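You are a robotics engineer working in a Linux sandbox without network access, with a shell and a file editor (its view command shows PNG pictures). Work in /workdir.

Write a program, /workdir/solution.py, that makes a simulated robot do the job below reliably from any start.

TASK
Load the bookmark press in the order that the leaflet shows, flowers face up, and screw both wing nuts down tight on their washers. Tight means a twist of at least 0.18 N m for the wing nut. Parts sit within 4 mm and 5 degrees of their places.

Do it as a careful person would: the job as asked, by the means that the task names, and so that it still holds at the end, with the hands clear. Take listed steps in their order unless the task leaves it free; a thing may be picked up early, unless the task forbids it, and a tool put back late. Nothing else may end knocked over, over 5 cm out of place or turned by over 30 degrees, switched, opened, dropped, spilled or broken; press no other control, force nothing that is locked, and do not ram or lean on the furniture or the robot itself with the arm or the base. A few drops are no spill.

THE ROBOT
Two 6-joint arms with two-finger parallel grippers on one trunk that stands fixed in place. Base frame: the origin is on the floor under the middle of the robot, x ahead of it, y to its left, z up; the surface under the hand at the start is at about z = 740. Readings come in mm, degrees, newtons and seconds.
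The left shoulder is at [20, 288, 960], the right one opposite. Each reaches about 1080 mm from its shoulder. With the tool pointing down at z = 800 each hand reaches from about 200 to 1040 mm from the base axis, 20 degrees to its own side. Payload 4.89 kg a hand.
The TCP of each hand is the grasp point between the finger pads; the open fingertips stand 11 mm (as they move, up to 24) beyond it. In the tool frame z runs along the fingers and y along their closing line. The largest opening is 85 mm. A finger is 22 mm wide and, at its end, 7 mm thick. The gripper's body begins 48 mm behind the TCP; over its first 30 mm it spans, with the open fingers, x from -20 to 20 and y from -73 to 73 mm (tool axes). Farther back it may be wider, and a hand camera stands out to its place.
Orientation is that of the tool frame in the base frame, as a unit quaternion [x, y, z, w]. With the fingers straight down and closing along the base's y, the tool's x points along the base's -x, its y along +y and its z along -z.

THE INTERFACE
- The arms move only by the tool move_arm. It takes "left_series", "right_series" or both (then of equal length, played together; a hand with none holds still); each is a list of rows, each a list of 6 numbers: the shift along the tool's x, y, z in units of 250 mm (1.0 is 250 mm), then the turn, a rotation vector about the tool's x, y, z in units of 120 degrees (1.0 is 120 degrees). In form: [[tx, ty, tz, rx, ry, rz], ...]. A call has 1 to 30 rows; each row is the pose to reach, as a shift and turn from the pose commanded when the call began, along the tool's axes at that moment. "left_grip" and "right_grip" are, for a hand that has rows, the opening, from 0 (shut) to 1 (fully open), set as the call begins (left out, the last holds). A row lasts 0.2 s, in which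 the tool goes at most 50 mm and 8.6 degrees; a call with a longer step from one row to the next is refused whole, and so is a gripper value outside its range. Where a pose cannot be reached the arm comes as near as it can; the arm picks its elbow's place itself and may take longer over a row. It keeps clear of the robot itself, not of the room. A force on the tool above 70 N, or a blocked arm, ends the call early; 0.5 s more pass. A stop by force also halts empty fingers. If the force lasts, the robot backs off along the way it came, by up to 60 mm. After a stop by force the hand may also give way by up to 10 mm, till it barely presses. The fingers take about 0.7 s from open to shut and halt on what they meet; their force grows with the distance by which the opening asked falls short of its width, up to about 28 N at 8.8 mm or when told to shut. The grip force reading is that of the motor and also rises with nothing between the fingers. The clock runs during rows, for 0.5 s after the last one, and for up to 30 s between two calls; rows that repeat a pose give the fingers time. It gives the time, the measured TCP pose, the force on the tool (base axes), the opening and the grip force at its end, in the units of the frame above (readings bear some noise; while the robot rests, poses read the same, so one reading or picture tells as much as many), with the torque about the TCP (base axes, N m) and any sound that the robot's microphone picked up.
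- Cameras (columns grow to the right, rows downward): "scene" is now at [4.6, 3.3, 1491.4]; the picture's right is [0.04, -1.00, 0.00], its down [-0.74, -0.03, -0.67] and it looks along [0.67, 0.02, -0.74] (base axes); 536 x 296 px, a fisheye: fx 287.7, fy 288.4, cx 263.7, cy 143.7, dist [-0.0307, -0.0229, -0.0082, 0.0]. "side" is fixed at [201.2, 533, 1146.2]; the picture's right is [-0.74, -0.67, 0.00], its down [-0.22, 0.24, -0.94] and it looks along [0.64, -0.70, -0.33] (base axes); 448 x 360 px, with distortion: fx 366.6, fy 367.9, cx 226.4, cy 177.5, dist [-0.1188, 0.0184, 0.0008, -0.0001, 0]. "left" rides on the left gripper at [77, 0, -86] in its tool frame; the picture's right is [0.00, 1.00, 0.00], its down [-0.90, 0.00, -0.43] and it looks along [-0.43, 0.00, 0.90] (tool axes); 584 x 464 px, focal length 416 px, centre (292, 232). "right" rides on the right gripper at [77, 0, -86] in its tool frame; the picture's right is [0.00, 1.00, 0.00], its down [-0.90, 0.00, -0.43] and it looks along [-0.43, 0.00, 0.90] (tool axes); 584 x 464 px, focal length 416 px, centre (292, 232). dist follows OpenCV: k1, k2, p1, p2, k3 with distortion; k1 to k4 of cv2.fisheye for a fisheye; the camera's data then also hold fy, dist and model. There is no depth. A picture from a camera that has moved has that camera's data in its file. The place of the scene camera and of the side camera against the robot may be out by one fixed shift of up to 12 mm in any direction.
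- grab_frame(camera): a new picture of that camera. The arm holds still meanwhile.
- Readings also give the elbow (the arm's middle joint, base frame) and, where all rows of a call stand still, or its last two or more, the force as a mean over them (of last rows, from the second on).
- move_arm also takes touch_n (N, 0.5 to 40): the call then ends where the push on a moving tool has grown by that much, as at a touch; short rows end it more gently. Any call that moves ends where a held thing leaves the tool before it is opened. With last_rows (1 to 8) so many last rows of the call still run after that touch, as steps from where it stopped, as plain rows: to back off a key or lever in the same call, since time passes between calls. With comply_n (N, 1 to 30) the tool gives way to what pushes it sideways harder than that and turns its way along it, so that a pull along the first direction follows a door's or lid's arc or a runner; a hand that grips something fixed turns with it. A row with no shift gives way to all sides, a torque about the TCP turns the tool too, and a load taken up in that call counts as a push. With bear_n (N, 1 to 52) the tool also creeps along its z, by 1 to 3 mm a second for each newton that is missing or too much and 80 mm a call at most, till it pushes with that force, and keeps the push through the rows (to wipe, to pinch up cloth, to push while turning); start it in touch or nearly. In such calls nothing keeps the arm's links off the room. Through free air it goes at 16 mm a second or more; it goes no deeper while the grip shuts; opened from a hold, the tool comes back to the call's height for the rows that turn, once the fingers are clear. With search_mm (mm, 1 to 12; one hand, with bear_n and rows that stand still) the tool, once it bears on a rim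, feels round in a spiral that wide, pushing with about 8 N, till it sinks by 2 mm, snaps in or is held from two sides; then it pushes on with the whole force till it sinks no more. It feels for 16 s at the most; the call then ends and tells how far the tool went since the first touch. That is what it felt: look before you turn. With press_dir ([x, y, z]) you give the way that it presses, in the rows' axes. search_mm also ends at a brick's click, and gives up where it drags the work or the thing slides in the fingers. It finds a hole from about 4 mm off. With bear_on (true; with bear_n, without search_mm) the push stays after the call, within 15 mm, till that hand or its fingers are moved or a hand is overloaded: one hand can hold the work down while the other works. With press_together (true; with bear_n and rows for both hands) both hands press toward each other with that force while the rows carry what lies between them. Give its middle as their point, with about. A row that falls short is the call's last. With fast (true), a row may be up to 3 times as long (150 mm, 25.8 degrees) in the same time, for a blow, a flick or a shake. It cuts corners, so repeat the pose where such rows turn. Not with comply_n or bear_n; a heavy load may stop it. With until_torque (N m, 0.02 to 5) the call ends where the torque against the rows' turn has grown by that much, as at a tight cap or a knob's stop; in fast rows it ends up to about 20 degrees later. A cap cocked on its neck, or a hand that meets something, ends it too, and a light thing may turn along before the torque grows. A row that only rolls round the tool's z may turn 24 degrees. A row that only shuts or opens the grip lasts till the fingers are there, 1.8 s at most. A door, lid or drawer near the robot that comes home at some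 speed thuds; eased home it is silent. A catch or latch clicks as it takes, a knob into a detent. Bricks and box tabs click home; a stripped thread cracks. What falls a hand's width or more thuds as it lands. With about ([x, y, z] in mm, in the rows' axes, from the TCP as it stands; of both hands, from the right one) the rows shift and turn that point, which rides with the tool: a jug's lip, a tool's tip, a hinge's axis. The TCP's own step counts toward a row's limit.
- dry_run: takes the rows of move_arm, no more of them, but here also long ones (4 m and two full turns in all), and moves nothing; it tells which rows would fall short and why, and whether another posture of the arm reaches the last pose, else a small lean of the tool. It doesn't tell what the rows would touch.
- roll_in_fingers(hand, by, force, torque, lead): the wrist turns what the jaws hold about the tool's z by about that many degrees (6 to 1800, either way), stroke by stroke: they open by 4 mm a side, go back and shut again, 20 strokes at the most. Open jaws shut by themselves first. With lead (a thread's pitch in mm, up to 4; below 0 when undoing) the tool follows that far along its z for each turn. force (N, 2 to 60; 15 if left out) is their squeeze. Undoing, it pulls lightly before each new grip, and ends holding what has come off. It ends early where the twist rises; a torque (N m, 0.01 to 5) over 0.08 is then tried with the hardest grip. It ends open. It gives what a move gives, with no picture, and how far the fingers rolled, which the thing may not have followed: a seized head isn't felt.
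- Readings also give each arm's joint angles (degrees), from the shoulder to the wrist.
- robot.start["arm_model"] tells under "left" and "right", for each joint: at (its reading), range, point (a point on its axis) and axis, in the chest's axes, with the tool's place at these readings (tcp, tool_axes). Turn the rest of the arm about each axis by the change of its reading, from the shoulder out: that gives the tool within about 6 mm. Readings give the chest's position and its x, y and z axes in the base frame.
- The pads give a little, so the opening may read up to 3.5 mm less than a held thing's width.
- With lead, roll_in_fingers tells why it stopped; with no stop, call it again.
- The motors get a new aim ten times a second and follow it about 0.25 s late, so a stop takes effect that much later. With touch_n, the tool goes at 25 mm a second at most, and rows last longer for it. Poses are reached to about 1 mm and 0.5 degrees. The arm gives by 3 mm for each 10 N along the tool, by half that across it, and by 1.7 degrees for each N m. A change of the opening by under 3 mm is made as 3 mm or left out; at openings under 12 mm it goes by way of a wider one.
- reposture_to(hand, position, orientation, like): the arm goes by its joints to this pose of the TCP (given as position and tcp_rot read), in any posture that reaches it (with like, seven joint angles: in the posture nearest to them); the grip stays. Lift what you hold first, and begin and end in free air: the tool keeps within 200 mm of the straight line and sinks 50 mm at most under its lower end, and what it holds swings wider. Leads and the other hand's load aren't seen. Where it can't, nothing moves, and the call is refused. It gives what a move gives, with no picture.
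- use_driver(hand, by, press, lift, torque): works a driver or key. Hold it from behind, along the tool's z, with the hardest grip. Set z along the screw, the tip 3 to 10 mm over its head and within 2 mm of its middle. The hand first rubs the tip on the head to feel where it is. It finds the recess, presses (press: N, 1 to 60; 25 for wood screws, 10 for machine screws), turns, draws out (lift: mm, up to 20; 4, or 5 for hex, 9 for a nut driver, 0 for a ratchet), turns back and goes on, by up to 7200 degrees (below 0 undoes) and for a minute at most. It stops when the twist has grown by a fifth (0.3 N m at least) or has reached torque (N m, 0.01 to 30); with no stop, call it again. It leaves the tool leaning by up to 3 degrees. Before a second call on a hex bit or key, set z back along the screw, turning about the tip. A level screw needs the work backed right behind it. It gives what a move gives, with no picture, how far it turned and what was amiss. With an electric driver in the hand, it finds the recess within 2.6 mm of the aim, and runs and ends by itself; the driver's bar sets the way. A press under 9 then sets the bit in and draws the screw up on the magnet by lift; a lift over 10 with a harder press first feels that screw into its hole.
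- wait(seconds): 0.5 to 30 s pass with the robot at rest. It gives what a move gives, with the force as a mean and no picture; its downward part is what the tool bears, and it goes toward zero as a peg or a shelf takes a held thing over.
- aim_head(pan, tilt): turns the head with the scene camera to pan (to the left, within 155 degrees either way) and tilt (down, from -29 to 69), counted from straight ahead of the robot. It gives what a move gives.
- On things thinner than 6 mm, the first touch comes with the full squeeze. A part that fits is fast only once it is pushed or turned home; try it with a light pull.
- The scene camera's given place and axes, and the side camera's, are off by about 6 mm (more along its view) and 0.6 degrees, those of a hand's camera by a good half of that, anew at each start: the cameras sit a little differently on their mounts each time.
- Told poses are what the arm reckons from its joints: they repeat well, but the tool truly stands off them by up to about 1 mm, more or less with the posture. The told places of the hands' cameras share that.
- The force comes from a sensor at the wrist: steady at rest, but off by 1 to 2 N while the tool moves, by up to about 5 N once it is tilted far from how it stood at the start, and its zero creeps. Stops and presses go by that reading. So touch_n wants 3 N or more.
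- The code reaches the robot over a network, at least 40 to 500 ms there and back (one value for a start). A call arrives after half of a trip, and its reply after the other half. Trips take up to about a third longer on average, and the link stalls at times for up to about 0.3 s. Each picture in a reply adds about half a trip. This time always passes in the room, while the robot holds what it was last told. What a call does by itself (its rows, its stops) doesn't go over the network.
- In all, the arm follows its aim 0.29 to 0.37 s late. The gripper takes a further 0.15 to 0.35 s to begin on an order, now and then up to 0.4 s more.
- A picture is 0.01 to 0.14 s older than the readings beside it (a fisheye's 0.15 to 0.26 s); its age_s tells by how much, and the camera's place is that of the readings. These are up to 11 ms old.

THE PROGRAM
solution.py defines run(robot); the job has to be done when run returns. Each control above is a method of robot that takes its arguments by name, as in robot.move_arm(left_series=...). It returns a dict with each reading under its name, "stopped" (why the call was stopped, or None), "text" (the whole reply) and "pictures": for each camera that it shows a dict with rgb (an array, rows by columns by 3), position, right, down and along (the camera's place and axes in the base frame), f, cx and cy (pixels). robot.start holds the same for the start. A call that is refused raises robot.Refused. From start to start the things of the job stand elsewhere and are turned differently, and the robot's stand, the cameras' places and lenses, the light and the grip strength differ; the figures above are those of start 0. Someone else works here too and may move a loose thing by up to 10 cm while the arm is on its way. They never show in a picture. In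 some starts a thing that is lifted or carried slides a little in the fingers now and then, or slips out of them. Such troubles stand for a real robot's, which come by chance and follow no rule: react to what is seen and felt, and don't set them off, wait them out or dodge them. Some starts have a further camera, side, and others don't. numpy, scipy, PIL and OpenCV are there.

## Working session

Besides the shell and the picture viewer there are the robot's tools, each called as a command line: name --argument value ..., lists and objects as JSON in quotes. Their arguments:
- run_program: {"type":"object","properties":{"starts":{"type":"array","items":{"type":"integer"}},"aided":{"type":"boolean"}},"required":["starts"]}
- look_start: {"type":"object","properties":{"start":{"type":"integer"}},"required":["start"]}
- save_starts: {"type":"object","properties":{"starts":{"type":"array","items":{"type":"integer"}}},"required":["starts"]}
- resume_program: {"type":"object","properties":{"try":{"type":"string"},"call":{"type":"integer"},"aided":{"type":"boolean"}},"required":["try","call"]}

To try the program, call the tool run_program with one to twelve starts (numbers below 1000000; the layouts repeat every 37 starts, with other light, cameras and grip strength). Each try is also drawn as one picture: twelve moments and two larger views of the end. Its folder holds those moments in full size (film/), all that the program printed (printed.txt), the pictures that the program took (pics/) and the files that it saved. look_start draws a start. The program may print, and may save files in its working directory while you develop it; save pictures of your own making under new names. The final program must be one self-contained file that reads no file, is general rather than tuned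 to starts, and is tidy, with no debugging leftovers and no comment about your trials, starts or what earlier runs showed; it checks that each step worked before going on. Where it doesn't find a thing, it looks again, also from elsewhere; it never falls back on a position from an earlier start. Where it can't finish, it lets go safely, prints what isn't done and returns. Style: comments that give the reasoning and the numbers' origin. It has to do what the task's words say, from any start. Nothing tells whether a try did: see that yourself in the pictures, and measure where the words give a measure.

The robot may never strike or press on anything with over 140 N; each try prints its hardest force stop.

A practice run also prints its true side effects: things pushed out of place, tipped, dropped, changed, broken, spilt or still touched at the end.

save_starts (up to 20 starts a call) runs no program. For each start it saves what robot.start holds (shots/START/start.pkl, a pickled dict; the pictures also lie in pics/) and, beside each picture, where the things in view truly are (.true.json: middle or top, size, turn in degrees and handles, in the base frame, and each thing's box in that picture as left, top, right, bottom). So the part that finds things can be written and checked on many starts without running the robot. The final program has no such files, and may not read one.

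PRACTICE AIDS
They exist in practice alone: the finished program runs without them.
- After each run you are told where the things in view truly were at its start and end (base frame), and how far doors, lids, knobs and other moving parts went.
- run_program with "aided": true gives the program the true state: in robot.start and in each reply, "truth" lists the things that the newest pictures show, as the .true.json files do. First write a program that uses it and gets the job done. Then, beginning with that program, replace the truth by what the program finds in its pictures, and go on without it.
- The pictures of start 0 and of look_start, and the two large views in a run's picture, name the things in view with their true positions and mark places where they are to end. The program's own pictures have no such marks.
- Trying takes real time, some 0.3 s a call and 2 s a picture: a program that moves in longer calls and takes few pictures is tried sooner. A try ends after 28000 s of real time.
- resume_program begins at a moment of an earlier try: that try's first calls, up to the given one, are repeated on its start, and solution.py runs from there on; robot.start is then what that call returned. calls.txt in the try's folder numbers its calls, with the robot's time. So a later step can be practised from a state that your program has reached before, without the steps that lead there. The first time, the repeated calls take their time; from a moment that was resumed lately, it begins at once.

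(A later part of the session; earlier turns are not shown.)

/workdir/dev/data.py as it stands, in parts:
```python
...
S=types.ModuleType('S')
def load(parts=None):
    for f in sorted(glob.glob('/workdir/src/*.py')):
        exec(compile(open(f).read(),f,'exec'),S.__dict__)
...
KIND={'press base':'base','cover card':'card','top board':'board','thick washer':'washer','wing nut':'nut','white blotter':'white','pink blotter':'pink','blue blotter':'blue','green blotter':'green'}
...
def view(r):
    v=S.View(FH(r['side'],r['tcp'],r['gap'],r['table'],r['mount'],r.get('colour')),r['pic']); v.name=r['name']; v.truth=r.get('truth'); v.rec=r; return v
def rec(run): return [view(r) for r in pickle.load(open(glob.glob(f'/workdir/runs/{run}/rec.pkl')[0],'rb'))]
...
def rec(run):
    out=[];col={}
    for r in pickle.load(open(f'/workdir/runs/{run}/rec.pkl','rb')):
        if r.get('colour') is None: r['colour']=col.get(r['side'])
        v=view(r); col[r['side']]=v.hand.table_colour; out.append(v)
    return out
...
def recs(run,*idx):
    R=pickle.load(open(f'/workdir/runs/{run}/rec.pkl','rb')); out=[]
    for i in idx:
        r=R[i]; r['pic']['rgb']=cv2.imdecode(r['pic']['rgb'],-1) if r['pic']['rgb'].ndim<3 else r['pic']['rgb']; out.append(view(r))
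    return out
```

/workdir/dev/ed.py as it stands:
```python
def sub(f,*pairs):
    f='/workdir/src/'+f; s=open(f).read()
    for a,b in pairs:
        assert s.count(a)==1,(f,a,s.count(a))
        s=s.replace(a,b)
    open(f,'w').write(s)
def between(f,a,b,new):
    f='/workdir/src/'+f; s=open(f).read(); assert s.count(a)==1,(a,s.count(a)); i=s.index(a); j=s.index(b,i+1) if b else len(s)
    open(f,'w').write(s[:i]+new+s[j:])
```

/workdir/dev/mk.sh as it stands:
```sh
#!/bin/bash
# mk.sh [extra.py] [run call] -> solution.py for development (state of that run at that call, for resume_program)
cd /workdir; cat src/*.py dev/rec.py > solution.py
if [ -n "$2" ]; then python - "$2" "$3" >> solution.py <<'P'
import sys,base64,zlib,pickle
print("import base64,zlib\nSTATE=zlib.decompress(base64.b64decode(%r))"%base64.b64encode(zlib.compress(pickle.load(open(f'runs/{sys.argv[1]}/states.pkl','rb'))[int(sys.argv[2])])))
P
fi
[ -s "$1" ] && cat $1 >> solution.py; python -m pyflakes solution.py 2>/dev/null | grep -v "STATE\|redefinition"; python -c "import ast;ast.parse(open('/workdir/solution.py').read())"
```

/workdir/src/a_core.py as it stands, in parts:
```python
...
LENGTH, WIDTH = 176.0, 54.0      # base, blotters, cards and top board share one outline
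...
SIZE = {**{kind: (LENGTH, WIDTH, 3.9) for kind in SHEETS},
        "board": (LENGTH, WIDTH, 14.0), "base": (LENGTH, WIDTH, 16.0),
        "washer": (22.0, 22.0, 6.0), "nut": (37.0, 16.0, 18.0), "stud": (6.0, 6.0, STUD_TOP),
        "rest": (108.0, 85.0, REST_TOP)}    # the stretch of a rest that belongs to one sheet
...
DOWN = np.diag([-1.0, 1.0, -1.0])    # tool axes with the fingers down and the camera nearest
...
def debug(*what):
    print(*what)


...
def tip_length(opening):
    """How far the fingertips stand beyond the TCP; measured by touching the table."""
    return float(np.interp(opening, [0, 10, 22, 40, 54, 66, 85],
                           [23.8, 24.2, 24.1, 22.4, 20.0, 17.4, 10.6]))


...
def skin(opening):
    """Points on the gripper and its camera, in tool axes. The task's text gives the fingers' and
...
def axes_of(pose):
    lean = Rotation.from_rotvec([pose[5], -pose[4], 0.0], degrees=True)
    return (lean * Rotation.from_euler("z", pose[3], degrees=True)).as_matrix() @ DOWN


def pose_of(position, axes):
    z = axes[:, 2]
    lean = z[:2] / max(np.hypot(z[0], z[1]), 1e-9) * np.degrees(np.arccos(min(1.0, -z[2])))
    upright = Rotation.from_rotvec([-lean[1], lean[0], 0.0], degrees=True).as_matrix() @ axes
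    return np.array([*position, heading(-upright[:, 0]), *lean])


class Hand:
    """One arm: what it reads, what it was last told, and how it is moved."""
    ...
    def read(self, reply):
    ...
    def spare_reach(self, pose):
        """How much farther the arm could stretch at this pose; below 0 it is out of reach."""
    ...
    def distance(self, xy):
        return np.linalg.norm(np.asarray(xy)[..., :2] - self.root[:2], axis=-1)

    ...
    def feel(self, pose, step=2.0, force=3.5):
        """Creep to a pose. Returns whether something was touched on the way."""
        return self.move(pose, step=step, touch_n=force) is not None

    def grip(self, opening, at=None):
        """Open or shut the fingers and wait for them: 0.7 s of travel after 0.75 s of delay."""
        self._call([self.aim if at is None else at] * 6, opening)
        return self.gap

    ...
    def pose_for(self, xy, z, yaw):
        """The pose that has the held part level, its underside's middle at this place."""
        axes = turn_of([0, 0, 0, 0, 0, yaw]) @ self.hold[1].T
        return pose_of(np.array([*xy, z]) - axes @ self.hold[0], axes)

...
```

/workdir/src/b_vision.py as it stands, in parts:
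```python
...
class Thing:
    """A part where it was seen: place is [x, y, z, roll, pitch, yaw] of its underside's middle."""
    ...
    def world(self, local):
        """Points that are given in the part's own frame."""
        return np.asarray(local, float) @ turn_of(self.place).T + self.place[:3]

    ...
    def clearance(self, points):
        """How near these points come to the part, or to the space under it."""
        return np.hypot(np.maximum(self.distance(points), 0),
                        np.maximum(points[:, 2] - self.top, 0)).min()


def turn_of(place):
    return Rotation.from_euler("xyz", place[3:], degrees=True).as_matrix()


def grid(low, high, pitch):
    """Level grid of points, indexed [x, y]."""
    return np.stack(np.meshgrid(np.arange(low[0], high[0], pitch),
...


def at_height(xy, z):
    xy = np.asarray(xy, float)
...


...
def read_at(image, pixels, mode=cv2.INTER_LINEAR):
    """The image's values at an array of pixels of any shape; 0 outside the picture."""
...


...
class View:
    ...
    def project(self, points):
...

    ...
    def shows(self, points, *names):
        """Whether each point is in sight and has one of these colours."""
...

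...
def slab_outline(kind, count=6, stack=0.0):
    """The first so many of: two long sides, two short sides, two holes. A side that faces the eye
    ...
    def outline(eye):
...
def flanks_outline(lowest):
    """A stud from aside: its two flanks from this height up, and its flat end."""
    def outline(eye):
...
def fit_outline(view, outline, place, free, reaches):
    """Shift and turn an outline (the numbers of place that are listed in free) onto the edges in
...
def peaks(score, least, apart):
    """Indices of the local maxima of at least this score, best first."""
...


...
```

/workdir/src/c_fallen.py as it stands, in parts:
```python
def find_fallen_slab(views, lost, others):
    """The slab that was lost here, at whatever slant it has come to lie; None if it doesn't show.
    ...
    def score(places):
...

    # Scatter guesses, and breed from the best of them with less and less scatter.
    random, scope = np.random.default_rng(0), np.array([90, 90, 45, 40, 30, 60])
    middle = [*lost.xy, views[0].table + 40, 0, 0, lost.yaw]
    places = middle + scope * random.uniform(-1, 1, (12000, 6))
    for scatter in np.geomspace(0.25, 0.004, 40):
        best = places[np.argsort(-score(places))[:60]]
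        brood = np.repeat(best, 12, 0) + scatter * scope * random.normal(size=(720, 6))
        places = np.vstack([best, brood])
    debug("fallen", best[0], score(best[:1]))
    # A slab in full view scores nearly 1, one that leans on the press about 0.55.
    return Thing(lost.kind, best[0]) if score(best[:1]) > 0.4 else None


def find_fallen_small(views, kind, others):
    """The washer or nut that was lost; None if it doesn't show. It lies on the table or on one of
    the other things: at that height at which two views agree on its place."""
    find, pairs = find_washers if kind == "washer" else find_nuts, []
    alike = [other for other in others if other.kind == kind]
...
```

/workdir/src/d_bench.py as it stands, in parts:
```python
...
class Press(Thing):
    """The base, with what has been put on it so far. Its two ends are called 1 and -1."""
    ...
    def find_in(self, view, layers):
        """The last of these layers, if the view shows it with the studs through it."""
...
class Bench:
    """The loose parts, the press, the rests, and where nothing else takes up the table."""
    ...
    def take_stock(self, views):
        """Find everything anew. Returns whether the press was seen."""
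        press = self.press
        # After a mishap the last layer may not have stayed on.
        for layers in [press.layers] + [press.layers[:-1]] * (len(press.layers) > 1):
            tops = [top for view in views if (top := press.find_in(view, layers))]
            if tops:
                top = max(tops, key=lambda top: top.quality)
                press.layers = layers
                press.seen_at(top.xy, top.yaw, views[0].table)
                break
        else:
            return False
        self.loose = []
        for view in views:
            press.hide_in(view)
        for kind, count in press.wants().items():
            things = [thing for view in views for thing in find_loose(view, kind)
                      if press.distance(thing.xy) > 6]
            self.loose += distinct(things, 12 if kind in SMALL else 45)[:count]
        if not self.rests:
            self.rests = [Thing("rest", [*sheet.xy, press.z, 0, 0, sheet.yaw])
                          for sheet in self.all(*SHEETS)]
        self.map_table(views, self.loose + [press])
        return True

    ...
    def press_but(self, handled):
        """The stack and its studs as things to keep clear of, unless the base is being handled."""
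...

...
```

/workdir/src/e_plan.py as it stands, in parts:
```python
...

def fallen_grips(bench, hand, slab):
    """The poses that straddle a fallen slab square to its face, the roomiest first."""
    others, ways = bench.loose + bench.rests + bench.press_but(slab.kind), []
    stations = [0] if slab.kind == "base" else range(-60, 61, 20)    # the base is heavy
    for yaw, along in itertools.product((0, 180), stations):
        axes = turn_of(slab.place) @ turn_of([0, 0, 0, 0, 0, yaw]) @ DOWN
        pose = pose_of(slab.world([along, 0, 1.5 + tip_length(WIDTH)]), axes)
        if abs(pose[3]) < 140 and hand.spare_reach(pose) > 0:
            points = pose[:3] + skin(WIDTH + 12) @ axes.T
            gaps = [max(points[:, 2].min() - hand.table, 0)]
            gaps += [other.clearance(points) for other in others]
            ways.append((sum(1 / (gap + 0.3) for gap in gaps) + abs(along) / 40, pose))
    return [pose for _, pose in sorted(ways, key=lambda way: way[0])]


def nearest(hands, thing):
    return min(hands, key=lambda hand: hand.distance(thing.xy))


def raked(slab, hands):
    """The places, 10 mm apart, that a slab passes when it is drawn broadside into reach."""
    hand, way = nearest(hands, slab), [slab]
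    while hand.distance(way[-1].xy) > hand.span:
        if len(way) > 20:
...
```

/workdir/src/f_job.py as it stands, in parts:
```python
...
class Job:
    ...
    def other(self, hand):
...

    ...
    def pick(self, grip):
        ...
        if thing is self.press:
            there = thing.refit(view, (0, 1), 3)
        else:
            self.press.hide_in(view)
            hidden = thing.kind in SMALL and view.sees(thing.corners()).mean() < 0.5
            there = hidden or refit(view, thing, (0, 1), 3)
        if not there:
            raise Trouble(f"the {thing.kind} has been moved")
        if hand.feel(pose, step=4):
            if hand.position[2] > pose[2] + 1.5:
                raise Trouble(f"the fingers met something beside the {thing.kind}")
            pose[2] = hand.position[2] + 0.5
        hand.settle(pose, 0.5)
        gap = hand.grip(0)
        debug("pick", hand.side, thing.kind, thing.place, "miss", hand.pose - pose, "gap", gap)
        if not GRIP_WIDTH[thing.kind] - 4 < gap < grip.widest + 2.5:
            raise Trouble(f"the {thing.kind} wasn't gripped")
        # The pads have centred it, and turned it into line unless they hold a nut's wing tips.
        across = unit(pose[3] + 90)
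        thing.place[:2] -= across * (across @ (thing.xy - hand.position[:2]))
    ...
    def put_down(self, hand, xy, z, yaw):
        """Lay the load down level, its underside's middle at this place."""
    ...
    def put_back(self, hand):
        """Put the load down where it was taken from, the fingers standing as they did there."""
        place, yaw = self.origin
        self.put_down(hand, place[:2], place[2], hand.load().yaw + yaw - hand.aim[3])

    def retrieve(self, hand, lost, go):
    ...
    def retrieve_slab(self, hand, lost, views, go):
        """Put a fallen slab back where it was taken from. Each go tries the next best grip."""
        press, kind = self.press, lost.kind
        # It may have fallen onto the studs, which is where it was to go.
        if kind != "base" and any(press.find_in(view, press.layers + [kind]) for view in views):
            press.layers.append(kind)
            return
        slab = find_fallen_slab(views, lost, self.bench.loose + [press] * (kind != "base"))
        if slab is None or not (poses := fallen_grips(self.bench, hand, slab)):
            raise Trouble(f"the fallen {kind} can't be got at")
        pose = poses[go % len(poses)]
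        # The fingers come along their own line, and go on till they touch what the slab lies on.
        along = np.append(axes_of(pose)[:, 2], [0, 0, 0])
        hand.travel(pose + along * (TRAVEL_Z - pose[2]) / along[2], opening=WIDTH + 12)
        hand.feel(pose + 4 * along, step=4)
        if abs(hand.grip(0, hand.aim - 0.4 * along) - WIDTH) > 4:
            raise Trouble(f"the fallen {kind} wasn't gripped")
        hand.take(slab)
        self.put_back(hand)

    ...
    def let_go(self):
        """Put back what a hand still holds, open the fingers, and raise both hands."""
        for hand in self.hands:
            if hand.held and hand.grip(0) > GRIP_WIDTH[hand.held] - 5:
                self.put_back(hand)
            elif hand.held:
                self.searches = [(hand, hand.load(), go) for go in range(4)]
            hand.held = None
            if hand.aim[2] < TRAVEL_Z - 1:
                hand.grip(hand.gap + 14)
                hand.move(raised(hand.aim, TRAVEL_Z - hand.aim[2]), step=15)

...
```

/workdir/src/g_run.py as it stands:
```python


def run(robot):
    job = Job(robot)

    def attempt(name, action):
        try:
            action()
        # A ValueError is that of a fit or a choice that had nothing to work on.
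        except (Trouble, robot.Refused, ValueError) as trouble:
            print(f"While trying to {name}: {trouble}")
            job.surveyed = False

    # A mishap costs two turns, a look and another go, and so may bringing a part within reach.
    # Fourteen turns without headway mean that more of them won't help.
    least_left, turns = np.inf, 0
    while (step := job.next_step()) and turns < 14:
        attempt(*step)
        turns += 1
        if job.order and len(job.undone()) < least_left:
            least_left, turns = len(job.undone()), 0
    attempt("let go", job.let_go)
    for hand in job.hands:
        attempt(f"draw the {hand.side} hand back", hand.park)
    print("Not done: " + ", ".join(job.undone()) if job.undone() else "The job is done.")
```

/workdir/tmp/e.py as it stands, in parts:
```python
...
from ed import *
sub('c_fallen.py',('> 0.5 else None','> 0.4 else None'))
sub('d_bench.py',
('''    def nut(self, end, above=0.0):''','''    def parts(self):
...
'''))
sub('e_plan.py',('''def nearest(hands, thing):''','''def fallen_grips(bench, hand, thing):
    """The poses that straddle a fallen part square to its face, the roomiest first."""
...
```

View /workdir/tmp/m.png

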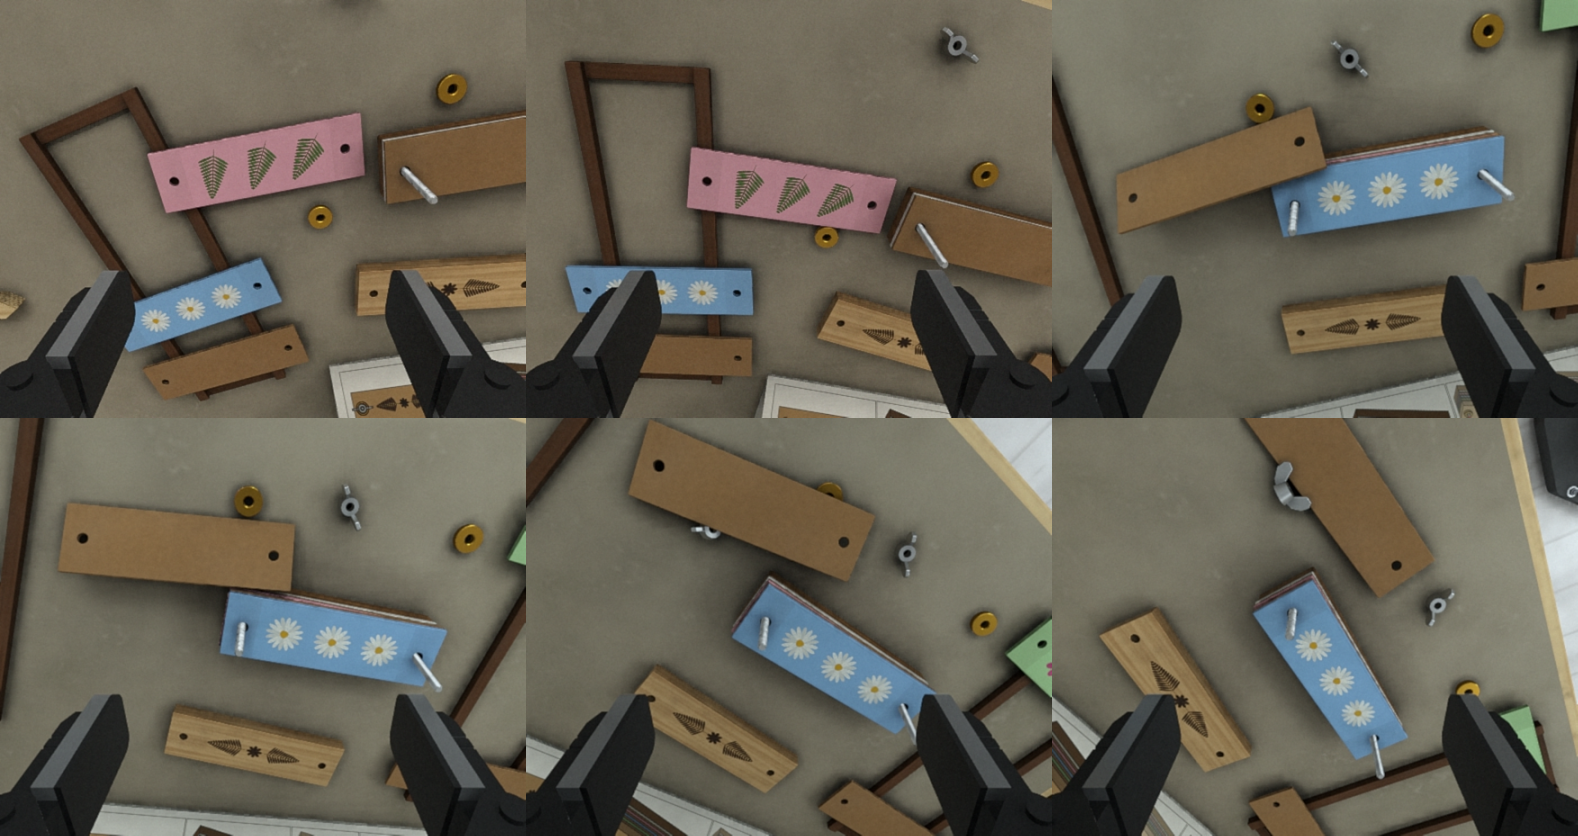

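```bash
cd /workdir; grep -H "left the tool" runs/*/printed.txt | grep -v "(test)" | sed 's/stopped in row.*//' | cut -c1-120; ls runs | wc -l; grep -l DROP runs/*/printed.txt
```

```text
runs/015_start0/printed.txt:While trying to bring the press within both hands' reach: 
runs/019_start18/printed.txt:While trying to put on layer 1 (white): 
runs/022_start0/printed.txt:While trying to look over the table: 
runs/027_start146/printed.txt:While trying to put on layer 2 (card): 
runs/027_start146/printed.txt:While trying to put on a washer: 
runs/030_start115/printed.txt:While trying to put on layer 1 (white): 
runs/030_start115/printed.txt:While trying to put on layer 9 (board): 
runs/030_start116/printed.txt:While trying to put on layer 8 (card): 
runs/030_start120/printed.txt:While trying to put on layer 6 (card): 
runs/030_start120/printed.txt:While trying to put on layer 6 (card): 
runs/030_start120/printed.txt:While trying to look over the table: 
runs/030_start121/printed.txt:While trying to put on layer 3 (pink): 
runs/030_start121/printed.txt:While trying to put on layer 4 (card): 
runs/030_start122/printed.txt:While trying to put on layer 1 (white): 
58
runs/022_start0/printed.txt
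runs/024_start1/printed.txt
```

```bash
cd /workdir; cp -r src tmp/src_030; cat > dev/t_studs.py <<'E'
from data import *
S.debug=lambda *a: None
def flanks(v,slab):
    out=[]
    for x in (73,-73):
        stud=[*slab.world([x,0,0])[:2],v.table,0,0,0]
        p,seen,found=S.fit_outline(v,S.flanks_outline(slab.top-v.table+8),stud,(0,1),(3,2))
        out+=[min((seen*found)[:2])]
    return np.array(out)
for run in sys.argv[1:]:
    R=pickle.load(open(f'/workdir/runs/{run}/rec.pkl','rb'))
    idx=[i for i,r in enumerate(R) if r['name'] in('look_around','retrieve')][:45]
    for i in idx:
        r=R[i]; r['pic']['rgb']=cv2.imdecode(r['pic']['rgb'],-1) if r['pic']['rgb'].ndim<3 else r['pic']['rgb']; 
        last=[q for q in R if q['side']==r['side']][-1]; r['table']=last['table']; r['mount']=last['mount']; v=view(r)
        p=S.Press(); p.place=r['press'][0].copy(); L=list(r['press'][1])
        t=p.find_in(v,L)
        if t is not None: print(run,i,r['name'],L[-1],t.xy,flanks(v,t))
E
cd dev; for r in 030_start122 030_start120 030_start121 030_start115 030_start116; do python t_studs.py $r > ../tmp/ts_$r.txt & done; wait; cat ../tmp/ts_030*.txt; nproc
```

```text
030_start115 0 look_around base [894.   -89.01] [0. 0.]
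030_start115 1 look_around base [894.17 -88.93] [0.44 0.  ]
030_start115 11 look_around base [893.89 -89.07] [0.94 0.81]
030_start115 29 look_around base [ 731.82 -164.18] [0.25 0.56]
030_start115 33 look_around base [ 731.41 -163.86] [0.75 1.  ]
030_start115 87 look_around card [ 732.18 -165.13] [0.88 0.69]
030_start115 91 look_around card [ 731.84 -164.46] [0.88 1.  ]
030_start115 119 look_around board [ 729.3  -167.12] [0.38 1.  ]
030_start115 123 look_around board [ 728.68 -166.43] [0.5 1. ]
030_start116 0 look_around base [832.92 -95.92] [0.75 0.06]
030_start116 1 look_around base [833.02 -95.93] [0.75 1.  ]
030_start116 10 look_around base [833.03 -96.72] [0.19 0.  ]
030_start116 11 look_around base [832.91 -97.22] [0.88 1.  ]
030_start116 68 look_around green [793.35 -96.53] [0.38 0.12]
030_start116 72 look_around green [793.1  -97.38] [0.19 0.94]
030_start120 0 look_around base [818.26 -94.91] [0.56 0.19]
030_start120 10 look_around base [819.38 -95.57] [0.06 0.  ]
030_start120 51 retrieve blue [793.   -98.01] [1. 0.]
030_start120 52 retrieve blue [792.8  -98.83] [0.19 0.88]
030_start120 53 retrieve blue [793.09 -97.51] [0.94 1.  ]
030_start120 54 retrieve blue [797.06 -96.12] [0.94 0.62]
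030_start120 55 retrieve blue [797.14 -96.43] [0.44 0.12]
030_start120 56 retrieve blue [796.61 -96.68] [0.88 0.75]
030_start120 57 retrieve blue [798.66 -95.79] [0.44 1.  ]
030_start120 58 retrieve blue [798.05 -96.03] [0.88 0.  ]
030_start120 59 retrieve blue [797.54 -95.96] [0.88 0.75]
030_start120 60 retrieve blue [798.57 -95.93] [0.   0.94]
030_start120 61 retrieve blue [799.5  -95.73] [0.88 0.94]
030_start120 63 look_around blue [797.62 -95.43] [0.06 0.06]
030_start120 67 look_around blue [798.69 -96.11] [0.06 0.75]
030_start120 80 look_around blue [797.83 -95.55] [0.06 0.25]
030_start120 84 look_around blue [798.73 -96.08] [0.19 0.75]
030_start120 134 look_around board [797.77 -95.25] [0. 1.]
030_start121 0 look_around base [ 830.97 -108.97] [0.06 0.  ]
030_start121 1 look_around base [ 831.01 -108.35] [0.81 1.  ]
030_start121 10 look_around base [ 831.92 -109.47] [0.   0.56]
030_start121 11 look_around base [ 831.84 -109.48] [1.   0.94]
030_start121 40 retrieve card [792.01 -98.24] [1.   0.25]
030_start121 44 look_around card [791.65 -97.47] [0.06 0.  ]
030_start121 48 look_around card [792.7  -97.94] [0.44 0.44]
030_start121 63 look_around card [791.68 -97.62] [0.25 0.12]
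030_start121 67 look_around card [792.56 -97.85] [0.94 0.75]
030_start122 0 look_around base [ 794.82 -157.56] [0.5  0.19]
030_start122 10 look_around base [ 794.3  -157.76] [0.12 0.75]
030_start122 31 look_around white [770.96  59.2 ] [0.   0.06]
030_start122 34 look_around white [769.97  57.84] [0. 0.]
030_start122 42 look_around white [770.06  57.09] [0. 0.]
030_start122 49 look_around white [770.    57.73] [0.06 0.  ]
030_start122 50 look_around white [771.5   55.86] [0. 0.]
030_start122 59 look_around white [770.8   59.08] [0.19 0.  ]
030_start122 62 look_around white [770.17  57.63] [0. 0.]
2
```

```bash
cd /workdir; cat dev/ed.py; cat > tmp/e1.py <<'E'
import sys; sys.path.insert(0,'/workdir/dev')
from ed import *
between('src/b_vision.py','def fit_outline(','def peaks(','''def seek_edges(view, edges, place, reach):
    """Look for an outline's edges within so many pixels of where they would be at this place.
    Returns which of their points are in sight, which were found, and a function that tells by how
    many pixels the outline misses each of them from any place."""
    points, tangents = (np.vstack(part) for part in zip(*edges))

    def pixels_of(points, place):
        return view.project(points @ turn_of(place).T + place[:3])

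    pixels = pixels_of(points, place)
    normals = (pixels_of(points + 0.01 * tangents, place) - pixels) @ [[0, 1], [-1, 0]]
    normals /= np.linalg.norm(normals, axis=1, keepdims=True) + 1e-9
    steps = np.arange(-reach - 1, reach + 1.1, 0.5)
    lines = pixels[:, None] + normals[:, None] * steps[:, None]
    clear = ndimage.minimum_filter1d(read_at(view.clear, lines, cv2.INTER_NEAREST), 9) > 0
    seen = clear[:, len(steps) // 2]
    profile = read_at(view.contrast, lines, cv2.INTER_CUBIC)
    slope = np.linalg.norm(profile[:, 2:] - profile[:, :-2], axis=2) * clear[:, 1:-1]
    best, each = slope[:, 1:-1].argmax(1) + 1, np.arange(len(points))
    before, peak, after = (slope[each, best + k] for k in (-1, 0, 1))
    # The grain of a picture makes slopes of up to 0.03.
    found = seen & (peak >= np.maximum(before, after)) & (peak > 0.035)
    shift = steps[best + 1] + 0.25 * (before - after) / (before - 2 * peak + after - 1e-9)
    return seen, found, lambda place: ((pixels_of(points, place) - pixels) * normals).sum(1) - shift


def fit_outline(views, outline, place, free, reaches):
    """Shift and turn an outline (the numbers of place that are listed in free) onto the edges in
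    a view or a list of views, sought within fewer and fewer pixels. Returns the place, and for
    each of the outline's edges the share that is in sight and the share of that which was found."""
    views, place, free = np.atleast_1d(views), np.array(place, float), list(free)
    for reach in reaches:
        outlines = [outline(turn_of(place).T @ (view.position - place[:3])) for view in views]
        *marks, gauges = zip(*(seek_edges(view, edges, place, reach)
                               for view, edges in zip(views, outlines)))
        (seen, found), start = map(np.concatenate, marks), place[free]

        def misses(values):
            place[free] = values
            return np.concatenate([gauge(place) for gauge in gauges])

        if found.sum() < 3 * len(free):
            found[:] = False
            break
        # The weak pull toward the start settles whatever the visible edges leave open.
        place[free] = least_squares(
            lambda values: np.append(misses(values)[found], 0.03 * (values - start)), start,
            loss="cauchy", f_scale=max(0.7, reach / 5), max_nfev=15).x
        found &= np.abs(misses(place[free])) < 1.0
    cuts = np.cumsum([len(edge[0]) for edges in outlines for edge in edges])[:-1]
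    seen = np.array([part.mean() for part in np.split(seen, cuts)])
    found = np.array([part.mean() for part in np.split(found, cuts)])
    return place, seen, found / np.maximum(seen, 1e-6)


''')
E
python tmp/e1.py; grep -n -A3 "^def peaks" src/b_vision.py
cat > dev/t_fall.py <<'E'
from data import *
S.debug=lambda *a: None
import re
for run in sys.argv[1:]:
    R=pickle.load(open(f'/workdir/runs/{run}/rec.pkl','rb'))
    L=open(f'/workdir/runs/{run}/log.txt').read()
    for m in re.finditer(r'>> view (\d+)\n   >> fallen \[([^\]]*)\] \[',L):
        i=int(m.group(1)); p=np.array(m.group(2).split(),float)
        vs=recs(run,i-2,i-1,i)
        kinds=[k for k in S.SHEETS+('board','base')]
        kind=max(kinds,key=lambda k:np.mean([v.shows(S.Thing(k,p).world(S.at_height(S.grid((-80,-22),(81,23),4).reshape(-1,2),3)),k).mean() for v in vs]))
        q,seen,found=S.fit_outline(vs,S.slab_outline(kind),p,range(6),(4,3,2))
        T=[(np.array(t['centre']),t.get('yaw')) for t in (vs[-1].truth or []) if KIND.get(t['name'])==kind and np.linalg.norm(np.array(t['centre'][:2])-p[:2])<15]
        print(run,i,kind,p,'->',q,round((seen*found).sum()/seen.sum(),2),'mid',S.Thing(kind,q).world([0,0,S.SIZE[kind][2]/2]),T)
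E
cd dev; python t_fall.py 030_start121 030_start120 030_start115 030_start116 027_start146 022_start0 023_start0 024_start1 025_start1 026_start1
```

```text
def sub(f,*pairs):
    f='/workdir/src/'+f; s=open(f).read()
    for a,b in pairs:
        assert s.count(a)==1,(f,a,s.count(a))
        s=s.replace(a,b)
    open(f,'w').write(s)
def between(f,a,b,new):
    f='/workdir/src/'+f; s=open(f).read(); assert s.count(a)==1,(a,s.count(a)); i=s.index(a); j=s.index(b,i+1) if b else len(s)
    open(f,'w').write(s[:i]+new+s[j:])
304:def peaks(score, least, apart):
305-    """Indices of the local maxima of at least this score, best first."""
306-    spots = np.argwhere((score >= least) & (score == ndimage.maximum_filter(score, apart)))
307-    return sorted(map(tuple, spots), key=lambda spot: -score[spot])Traceback (most recent call last):
  File "/workdir/tmp/e1.py", line 3, in <module>
    between('src/b_vision.py','def fit_outline(','def peaks(','''def seek_edges(view, edges, place, reach):
    ~~~~~~~^^^^^^^^^^^^^^^^^^^^^^^^^^^^^^^^^^^^^^^^^^^^^^^^^^^^^^^^^^^^^^^^^^^^^^^^^^^^^^^^^^^^^^^^^^^^^^^^
        """Look for an outline's edges within so many pixels of where they would be at this place.
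        ^^^^^^^^^^^^^^^^^^^^^^^^^^^^^^^^^^^^^^^^^^^^^^^^^^^^^^^^^^^^^^^^^^^^^^^^^^^^^^^^^^^^^^^^^^
    ...<52 lines>...
    
    
    ''')
    ^^^^
  File "/workdir/dev/ed.py", line 8, in between
    f='/workdir/src/'+f; s=open(f).read(); assert s.count(a)==1,(a,s.count(a)); i=s.index(a); j=s.index(b,i+1) if b else len(s)
                           ~~~~^^^
FileNotFoundError: [Errno 2] No such file or directory: '/workdir/src/src/b_vision.py'
Traceback (most recent call last):
  File "/workdir/dev/t_fall.py", line 12, in <module>
    q,seen,found=S.fit_outline(vs,S.slab_outline(kind),p,range(6),(4,3,2))
                 ~~~~~~~~~~~~~^^^^^^^^^^^^^^^^^^^^^^^^^^^^^^^^^^^^^^^^^^^^
  File "/workdir/src/b_vision.py", line 269, in fit_outline
    edges = outline(turn_of(place).T @ (view.position - place[:3]))
                                        ^^^^^^^^^^^^^
AttributeError: 'list' object has no attribute 'position'
```

```bash
cd /workdir; sed -i "s#'src/b_vision.py'#'b_vision.py'#" tmp/e1.py; python tmp/e1.py; cd dev; python t_fall.py 030_start121 030_start120 030_start115 030_start116 027_start146 022_start0 023_start0 024_start1 025_start1 026_start1
```

```text
030_start121 40 pink [ 771.17 -287.21  748.27    4.33   -2.91  -89.97] -> [ 771.6  -286.88  745.59    0.61   -3.39  -89.92] 0.98 mid [ 771.58 -286.76  747.54] []
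030_start121 43 pink [ 795.44 -285.24  748.09    4.17   -3.08  -85.65] -> [ 795.81 -284.92  745.48    0.31   -3.39  -85.64] 0.97 mid [ 795.79 -284.81  747.42] []
030_start120 53 card [ 758.37 -229.57  762.27  -42.1     0.07   98.93] -> [ 758.9  -230.67  761.24  -45.86   -1.22   98.8 ] 0.97 mid [ 757.52 -230.91  762.6 ] []
030_start120 56 card [ 757.06 -230.2   755.56  -29.31    1.75   99.46] -> [ 757.6  -231.21  753.92  -32.21    0.13   99.17] 0.91 mid [ 756.57 -231.37  755.57] []
030_start120 59 card [ 743.52 -228.6   751.58  -10.24   -1.76  108.  ] -> [ 743.75 -228.87  749.96  -12.28   -2.43  107.96] 0.83 mid [ 743.38 -229.08  751.86] []
030_start120 62 card [ 731.38 -232.35  745.97    1.97   -1.62  102.67] -> [ 731.25 -232.59  744.46   -1.36   -2.07  102.56] 0.85 mid [ 731.22 -232.67  746.41] []
030_start120 76 card [ 793.84 -288.23  757.7    -3.4    -4.4    92.08] -> [ 793.91 -288.4   756.21   -1.85   -5.08   92.09] 0.95 mid [ 793.86 -288.58  758.15] []
030_start120 79 card [ 851.05 -344.65  749.56   -2.17    4.36   86.27] -> [ 851.3  -344.3   747.7     0.5     5.13   86.14] 0.87 mid [ 851.33 -344.12  749.64] []
030_start115 28 white [730.36  27.15 756.66  -2.8   -0.04 -88.78] -> [730.44  26.91 755.37  -5.73   0.01 -88.76] 0.96 mid [730.64  26.91 757.31] []
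030_start116 67 card [789.82  93.81 751.11   3.46  -0.3  -89.51] -> [789.83  93.76 749.26   0.05  -0.23 -89.5 ] 0.96 mid [789.83  93.77 751.21] []
027_start146 37 card [ 741.12 -337.17  753.73    1.79   -6.95  -87.73] -> [ 741.17 -337.04  752.1    -0.43   -7.27  -87.75] 0.98 mid [ 741.17 -336.79  754.03] []
022_start0 5 white [786.65 121.94 754.34   6.65  -0.04  88.83] -> [786.66 122.11 753.49   7.7   -0.08  88.98] 0.94 mid [786.92 122.1  755.42] [(array([787., 122., 755.]), -91.0)]
022_start0 24 card [767.81 -55.14 800.31  -1.79 -24.52  88.89] -> [767.87 -54.89 798.59   0.3  -26.04  89.11] 0.9 mid [767.87 -55.75 800.34] [(array([768., -56., 800.]), -91.0)]
022_start0 39 card [771.31  63.13 784.66   2.43 -29.08 -93.92] -> [771.46  62.2  783.35  -0.05 -29.4  -94.17] 0.94 mid [771.53  63.15 785.05] [(array([772.,  63., 785.]), -94.0)]
024_start1 5 board [ 786.71 -132.87  816.88    3.68  -12.14  -89.47] -> [ 786.62 -132.66  809.42    0.06  -14.73  -89.59] 0.87 mid [ 786.6  -130.88  816.19] [(array([ 786., -132.,  816.]), -90.0)]
```

```bash
cd /workdir; cat dev/rec.py; cat dev/final.py; grep -n "origin" src/*.py
```

```text
# ---- development only: record every view, log every call ----
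import pickle as _pk, inspect, traceback, sys as _sys
REC=[]; JOB=[]; LOG=open('log.txt','w')
np.set_printoptions(precision=2,suppress=True,linewidth=250,legacy='1.25')
def debug(*what): print('   >>',*what,file=LOG); LOG.flush()
def _look(self):
    g=self.robot.grab_frame(camera=self.side); v=View(self,g['pictures'][self.side])
    names=[f.function for f in inspect.stack()[1:5] if f.function!='look_from']
    REC.append(dict(name=names[0],by=names[1],n=self.robot.n,side=self.side,tcp=self.position.copy(),gap=self.gap,table=self.table,mount=self.mount_error.copy(),colour=self.table_colour,pic=g['pictures'][self.side],truth=g.get('truth'),
       load=(self.held,self.load().place) if self.held else None, press=(JOB[0].press.place.copy(),list(JOB[0].press.layers),{k:list(v) for k,v in JOB[0].press.fittings.items()})))
    debug('view',len(REC)-1)
    return v
Hand.look=_look
def state(job):
    return _pk.dumps(dict(hands=[{k:v for k,v in h.__dict__.items() if k in('table','mount_error','table_colour','held','hold','parked','aim','calibrated')} for h in job.hands],
        loose=[(t.kind,t.place,t.quality) for t in job.bench.loose],rests=[(t.kind,t.place) for t in job.bench.rests],free=np.packbits(job.bench.free),press=(job.press.place,job.press.layers,job.press.fittings),
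        job={k:v for k,v in job.__dict__.items() if k in('order','surveyed')}))
STATES={}
_ji=Job.__init__; _ns=Job.next_step
def _init(self,robot):
    _ji(self,robot); JOB[:]=[self]
    if 'STATE' in globals():
        st=_pk.loads(STATE)
        for h,d in zip(self.hands,st['hands']):
            h.__dict__.update(d)
            if np.abs(h.aim-h.pose).max()>2: h.aim=h.pose.copy()
        b=self.bench; b.loose=[Thing(*t) for t in st['loose']]; b.rests=[Thing(*t) for t in st['rests']]; b.free=np.unpackbits(st['free'])[:b.free.size].reshape(b.free.shape)>0
        self.press.place,self.press.layers,self.press.fittings=st['press']; self.__dict__.update(st['job'])
def _next(self):
    step=_ns(self); r=self.hands[0].robot; STATES[r.n]=state(self); debug('STEP',r.n,step and step[0]); return step
Job.__init__=_init; Job.next_step=_next
class Logged:
    def __init__(s,robot): s.r=robot; s.start=robot.start; s.Refused=robot.Refused; s.n=0
    def __getattr__(s,name):
        def call(**k):
            s.n+=1
            a={key:(f'{len(v)} rows to {np.round(np.array(v[-1])*[250,250,250,120,120,120],1).tolist()}' if key.endswith('series') else round(v,2) if isinstance(v,float) else v) for key,v in k.items()}
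            where=[f.function for f in inspect.stack()[1:8] if f.function not in('attempt','look_from','_call','move','go','_look','run','_run','<module>','<lambda>','_run_code')]
            LOG.write(f'#{s.n} {"<".join(where[:3])} {name} {a}\n')
            try: r=getattr(s.r,name)(**k)
            except s.Refused as e: debug('REFUSED',e); raise
            if name!='grab_frame':
                side='left' if 'left_series' in k else 'right'
                notes=[l for l in r['text'].split('\n') if not l.startswith(('left_','right_','time_s','chest','head')) and 'joints allow' not in l]
                LOG.write(f"   t={r['time_s']} p={pose_of(r[side+'_position'],Rotation.from_quat(r[side+'_tcp_rot']).as_matrix()).round(1)} F={r[side+'_ft_force']} T={r[side+'_torque']} gap={r[side+'_finger_gap']} {'NOTE '+str(notes) if notes else ''}\n")
            LOG.flush(); return r
        return call
_run=run
def run(robot):
    try: _run(Logged(robot))
    except Exception: traceback.print_exc(file=_sys.stdout)
    for r in REC: r['pic']=dict(r['pic'],rgb=cv2.imencode('.png',np.ascontiguousarray(r['pic']['rgb']))[1])
    _pk.dump(REC,open('rec.pkl','wb')); _pk.dump(STATES,open('states.pkl','wb'))
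    print('end',JOB[0].press.layers[-1],JOB[0].press.fittings)
# final.py -> the clean solution.py: the sources without the debug helper and its calls
import ast,glob
src=''.join(open(f).read() for f in sorted(glob.glob('/workdir/src/*.py'))); lines=src.split('\n'); drop=set()
for n in ast.walk(ast.parse(src)):
    if isinstance(n,ast.Expr) and isinstance(n.value,ast.Call) and getattr(n.value.func,'id','')=='debug': drop|=set(range(n.lineno-1,n.end_lineno))
    if isinstance(n,ast.FunctionDef) and n.name=='debug': drop|=set(range(n.lineno-1,n.end_lineno+2))
out='\n'.join(l for i,l in enumerate(lines) if i not in drop)
assert 'debug' not in out; tree=ast.parse(out)
open('/workdir/solution.py','w').write(out)
print(len(out.split('\n')),'lines; long:',[i+1 for i,l in enumerate(out.split('\n')) if len(l)>100])
# names that are assigned or defined and never used
import re,collections
words=collections.Counter(re.findall(r'[A-Za-z_]\w*',out))
print('used once:',[n.name for n in ast.walk(tree) if isinstance(n,(ast.FunctionDef,ast.ClassDef)) and words[n.name]<2],[t.id for n in tree.body if isinstance(n,ast.Assign) for t in ast.walk(n) if isinstance(t,ast.Name) and words[t.id]<2])
for f in ast.walk(tree):
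    if isinstance(f,ast.FunctionDef):
        st={n.id for n in ast.walk(f) if isinstance(n,ast.Name) and isinstance(n.ctx,ast.Store)}|{a.arg for a in f.args.args}; ld={n.id for n in ast.walk(f) if isinstance(n,ast.Name) and isinstance(n.ctx,ast.Load)}
        if un:=[x for x in st-ld if x[0]!='_']: print('unused in',f.name,un)
import builtins
defined={n.id for n in ast.walk(tree) if isinstance(n,ast.Name) and isinstance(n.ctx,ast.Store)}|{n.name for n in ast.walk(tree) if isinstance(n,(ast.FunctionDef,ast.ClassDef,ast.ExceptHandler))}|{a.arg for a in ast.walk(tree) if isinstance(a,ast.arg)}|{(a.asname or a.name) for a in ast.walk(tree) if isinstance(a,ast.alias)}|set(dir(builtins))
print('undefined:',{n.id for n in ast.walk(tree) if isinstance(n,ast.Name)}-defined)
src/a_core.py:201:        # guess of the next call's origin, unless the call was cut short or fell short.
src/f_job.py:17:        self.origin = None       # where the part in hand was taken from, and the tool's yaw there
src/f_job.py:188:        self.origin = thing.place.copy(), pose[3]
src/f_job.py:249:        place, yaw = self.origin
```

```bash
cd /workdir; cat > tmp/e2.py <<'E'
import sys; sys.path.insert(0,'/workdir/dev')
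from ed import *
sub('c_fallen.py',('''    debug("fallen", best[0], score(best[:1]))
    # A slab in full view scores nearly 1, one that leans on the press about 0.55.
    return Thing(lost.kind, best[0]) if score(best[:1]) > 0.4 else None
''','''    # A slab in full view scores nearly 1, one that leans on the press about 0.55.
    if score(best[:1]) < 0.4:
        return None
    # Colour tells the place to some 3 mm and 4 degrees, too roughly for a sheet's thin edge.
    place = fit_outline(views, slab_outline(lost.kind), best[0], range(6), (4, 3, 2))[0]
    debug("fallen", best[0], score(best[:1]), place)
    return Thing(lost.kind, place)
'''))
between('e_plan.py','def fallen_grips(','def nearest(','''def fallen_grips(bench, hand, slab):
    """The poses that straddle a fallen slab square to its face, the roomiest first."""
    others, ways = bench.loose + bench.rests + bench.press_but(slab.kind), []
    # The shutting fingers count too, or they might take along a sheet that lies under this one.
    fingers = np.vstack([skin(WIDTH + 12), skin(WIDTH - 6)[:112] - [0, 0, 1]])

    def way(axes, along, tips):
        pose = pose_of(slab.world([along, 0, tips + tip_length(WIDTH)]), axes)
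        points = pose[:3] + fingers @ axes.T
        gaps = [max(points[:, 2].min() - hand.table, 0)]
        gaps += [other.clearance(points) for other in others]
        return sum(1 / (gap + 0.3) for gap in gaps) + abs(along) / 40 + tips / 3, pose

    stations = [0] if slab.kind == "base" else range(-60, 61, 20)    # the base is heavy
    for yaw, along in itertools.product((0, 180), stations):
        axes = turn_of(slab.place) @ turn_of([0, 0, 0, 0, 0, yaw]) @ DOWN
        # Where there is air under the slab, the fingertips go past its underside.
        ways.append(min((way(axes, along, tips) for tips in (0.8, -1, -3)), key=lambda way: way[0]))
    return [pose for _, pose in sorted(ways, key=lambda way: way[0])
            if abs(pose[3]) < 140 and hand.spare_reach(pose) > 0]


''')
sub('f_job.py',
("self.origin = None       # where the part in hand was taken from, and the tool's yaw there","self.origin = None       # the place that the part in hand was taken from"),
("self.origin = thing.place.copy(), pose[3]","self.origin = thing.place.copy()"),
('''        """Put the load down where it was taken from, the fingers standing as they did there."""
        place, yaw = self.origin
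        self.put_down(hand, place[:2], place[2], hand.load().yaw + yaw - hand.aim[3])
''','''        """Put the load down where it was taken from, the same way round if the wrist allows."""
        xy, z, yaw = self.origin[:2], self.origin[2], self.origin[5]
        self.put_down(hand, xy, z, yaw + 180 * (abs(hand.pose_for(xy, z, yaw)[3]) > 140))
'''),
('''        if kind != "base" and any(press.find_in(view, press.layers + [kind]) for view in views):
            press.layers.append(kind)
            return
''','''        tops = [press.find_in(view, press.layers + [kind]) for view in views if kind != "base"]
        if any(top and np.linalg.norm(top.xy - press.xy) < 10 for top in tops):
            press.layers.append(kind)
            return
'''),
('''        # The fingers come along their own line, and go on till they touch what the slab lies on.
''','''        # The fingers come along their own line, and stop short if they touch something.
'''),
('''        hand.feel(pose + 4 * along, step=4)
        if abs(hand.grip(0, hand.aim - 0.4 * along) - WIDTH) > 4:
''','''        if hand.feel(pose, step=4):
            pose = hand.aim - 0.4 * along
        if abs(hand.grip(0, pose) - WIDTH) > 4:
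'''),
("for go in range(4)]","for go in range(7)]"),
)
sub('d_bench.py',('''                top = max(tops, key=lambda top: top.quality)
''','''                # Of sightings at different places, that one counts which is nearest to the last.
                top = max(tops, key=lambda top: top.quality - press.distance(top.xy) / 50)
'''))
sub('g_run.py',("    # Fourteen turns without headway","    # Twenty turns without headway"),("turns < 14","turns < 20"))
E
python tmp/e2.py; cd dev; python -c "
from data import *
k=S.skin(48); print(k.shape); print(k[198:198+112][:, 2].min(),k[198:198+112][:, 2].max(), k[:198,2].max(), S.tip_length(48),S.tip_length(54),S.tip_length(66))"
```

```text
(4118, 3)
21.02857142857143 21.02857142857143 -74.0 21.02857142857143 20.0 17.4
```

```bash
cd /workdir; cat > tmp/e3.py <<'E'
import sys; sys.path.insert(0,'/workdir/dev')
from ed import *
sub('e_plan.py',("skin(WIDTH - 6)[:112] - [0, 0, 1]])","skin(WIDTH) * [1, 0.85, 1]])"))
sub('d_bench.py',("top = max(tops, key=lambda top: top.quality - press.distance(top.xy) / 50)","top = min(tops, key=lambda top: np.linalg.norm(top.xy - press.xy) / 99 - top.quality)"))
sub('d_bench.py',("np.linalg.norm(top.xy - press.xy) / 99 - top.quality)","np.linalg.norm(top.xy - press.xy) - 80 * top.quality)"))
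E
python tmp/e3.py; sed -i "s/if k in('order','surveyed')/if k in('order','surveyed','origin')/" dev/rec.py
cat > dev/t_grip.py <<'E'
from data import *
import time
S.debug=print
run,call,i,side=sys.argv[1],int(sys.argv[2]),int(sys.argv[3]),sys.argv[4]
st=pickle.loads(pickle.load(open(f'/workdir/runs/{run}/states.pkl','rb'))[call])
b=S.Bench(); b.loose=[S.Thing(*t) for t in st['loose']]; b.rests=[S.Thing(*t) for t in st['rests']]; b.press.place,b.press.layers,b.press.fittings=st['press']
vs=recs(run,i-2,i-1,i)
h=S.Hand.__new__(S.Hand); h.root=vs[0].hand.root; h.table=vs[0].table
hd=st['hands'][side=='right']; ax=S.axes_of(hd['aim']); lost=S.Thing(hd['held'],[*(hd['aim'][:3]+ax@hd['hold'][0]),*S.Rotation.from_matrix(ax@hd['hold'][1]).as_euler('xyz',degrees=True)])
print(lost.kind,lost.place)
slab=S.find_fallen_slab(vs,lost,b.loose+[b.press]); t=time.time()
for p in S.fallen_grips(b,h,slab)[:6]:
    tip=p[:3]+S.axes_of(p)[:,2]*20; print(p,S.turn_of(slab.place).T@(tip-slab.place[:3]))
print(time.time()-t)
E
cd dev; python t_grip.py 030_start122 95 30 left; python t_grip.py 030_start121 155 40 right;python t_grip.py 030_start120 223 53 right; python t_grip.py 030_start120 223 62 right; grep -n "STEP.*look over" ../runs/030_start11[56]/log.txt; sed -n 183,200p ../runs/030_start115/log.txt | grep STEP
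```

```text
white [734.84  35.13 767.5    0.41   0.08 -89.35]
fallen [769.68  57.97 757.62   3.38  -1.94 -88.11] [0.94] [769.82  58.3  756.42   0.73  -2.1  -87.85]
[769.56  58.99 775.41 -87.84   0.81  -2.07] [ 0. -0. -1.]
[769.56  58.99 775.41  92.16   0.81  -2.07] [ 0. -0. -1.]
[770.3   39.02 776.14 -87.84   0.81  -2.07] [20.  0. -1.]
[770.3   39.02 776.14  92.16   0.81  -2.07] [20.  0. -1.]
[771.05  19.04 776.87 -87.84   0.81  -2.07] [40. -0. -1.]
[771.05  19.04 776.87  92.16   0.81  -2.07] [40. -0. -1.]
0.6396210193634033
pink [ 792.06 -288.39  837.      0.18   -0.17  -89.84]
fallen [ 771.2  -287.12  748.38    3.95   -2.92  -89.89] [0.91] [ 771.6  -286.88  745.58    0.99   -3.38  -89.92]
[ 771.3  -285.87  762.55   90.11    0.99   -3.38] [-0.  0. -3.]
[ 771.3  -285.87  762.55  -89.89    0.99   -3.38] [-0.  0. -3.]
[ 771.33 -305.84  763.73   90.11    0.99   -3.38] [20.  0. -3.]
[ 771.33 -305.84  763.73  -89.89    0.99   -3.38] [20.  0. -3.]
[ 771.36 -325.8   764.91   90.11    0.99   -3.38] [40. -0. -3.]
[ 771.36 -325.8   764.91  -89.89    0.99   -3.38] [40. -0. -3.]
0.5666253566741943
card [ 792.1  -156.83  829.9     0.01    0.17   89.68]
fallen [ 758.46 -229.52  762.21  -41.74    0.04   98.87] [0.72] [ 758.87 -230.67  761.23  -45.91   -1.2    98.83]
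[ 746.85 -232.79  773.05   98.32   45.23    7.96] [ 0. -0. -3.]
[ 746.85 -232.79  773.05  -81.68   45.23    7.96] [ 0. -0. -3.]
[ 749.91 -252.55  772.64   98.32   45.23    7.96] [-20.   0.  -3.]
[ 749.91 -252.55  772.64  -81.68   45.23    7.96] [-20.   0.  -3.]
[ 743.78 -213.03  773.47   98.32   45.23    7.96] [20.  0. -3.]
[ 743.78 -213.03  773.47  -81.68   45.23    7.96] [20.  0. -3.]
0.4744095802307129
card [ 792.1  -156.83  829.9     0.01    0.17   89.68]
fallen [ 731.43 -232.24  745.99    0.9    -1.5   102.71] [0.85] [ 731.26 -232.59  744.49   -1.39   -2.06  102.57]
[ 726.61 -213.85  764.19  102.54    0.91    2.31] [20.  0. -1.]
[ 726.61 -213.85  764.19  -77.46    0.91    2.31] [20.  0. -1.]
[ 722.29 -194.26  762.91  102.54    0.91    2.31] [40.  0. -3.]
[ 722.29 -194.26  762.91  -77.46    0.91    2.31] [40.  0. -3.]
[ 717.94 -174.75  763.63  102.54    0.91    2.31] [60. -0. -3.]
[ 717.94 -174.75  763.63  -77.46    0.91    2.31] [60. -0. -3.]
0.505530595779419
../runs/030_start115/log.txt:1:   >> STEP 0 look over the table
../runs/030_start115/log.txt:191:   >> STEP 85 look over the table
../runs/030_start115/log.txt:917:   >> STEP 376 look over the table
../runs/030_start115/log.txt:1468:   >> STEP 609 look over the table
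../runs/030_start116/log.txt:1:   >> STEP 0 look over the table
../runs/030_start116/log.txt:708:   >> STEP 284 look over the table
   >> STEP 85 look over the table
```

```bash
cd /workdir; cat > dev/x4.py <<'E'
_i2=Job.__init__
def _init2(self,robot):
    _i2(self,robot); self.origin=np.array([851.16,109.49,749.4,0,0,-87.15])
Job.__init__=_init2
_nx=Job.next_step
def _stop(self):
    s=_nx(self)
    return None if len(self.press.layers)>2 else s
Job.next_step=_stop
E
dev/mk.sh dev/x4.py 030_start122 95; head -3 runs/030_start122/calls.txt; sed -n 94,98p runs/030_start122/calls.txt | cut -c1-200
```

```text
1 1.8 s move_arm
2 4.6 s move_arm
3 4.8 s grab_frame
94 204.9 s move_arm
95 206.5 s move_arm
96 208.5 s move_arm
97 211.2 s move_arm
98 213.6 s move_arm
```

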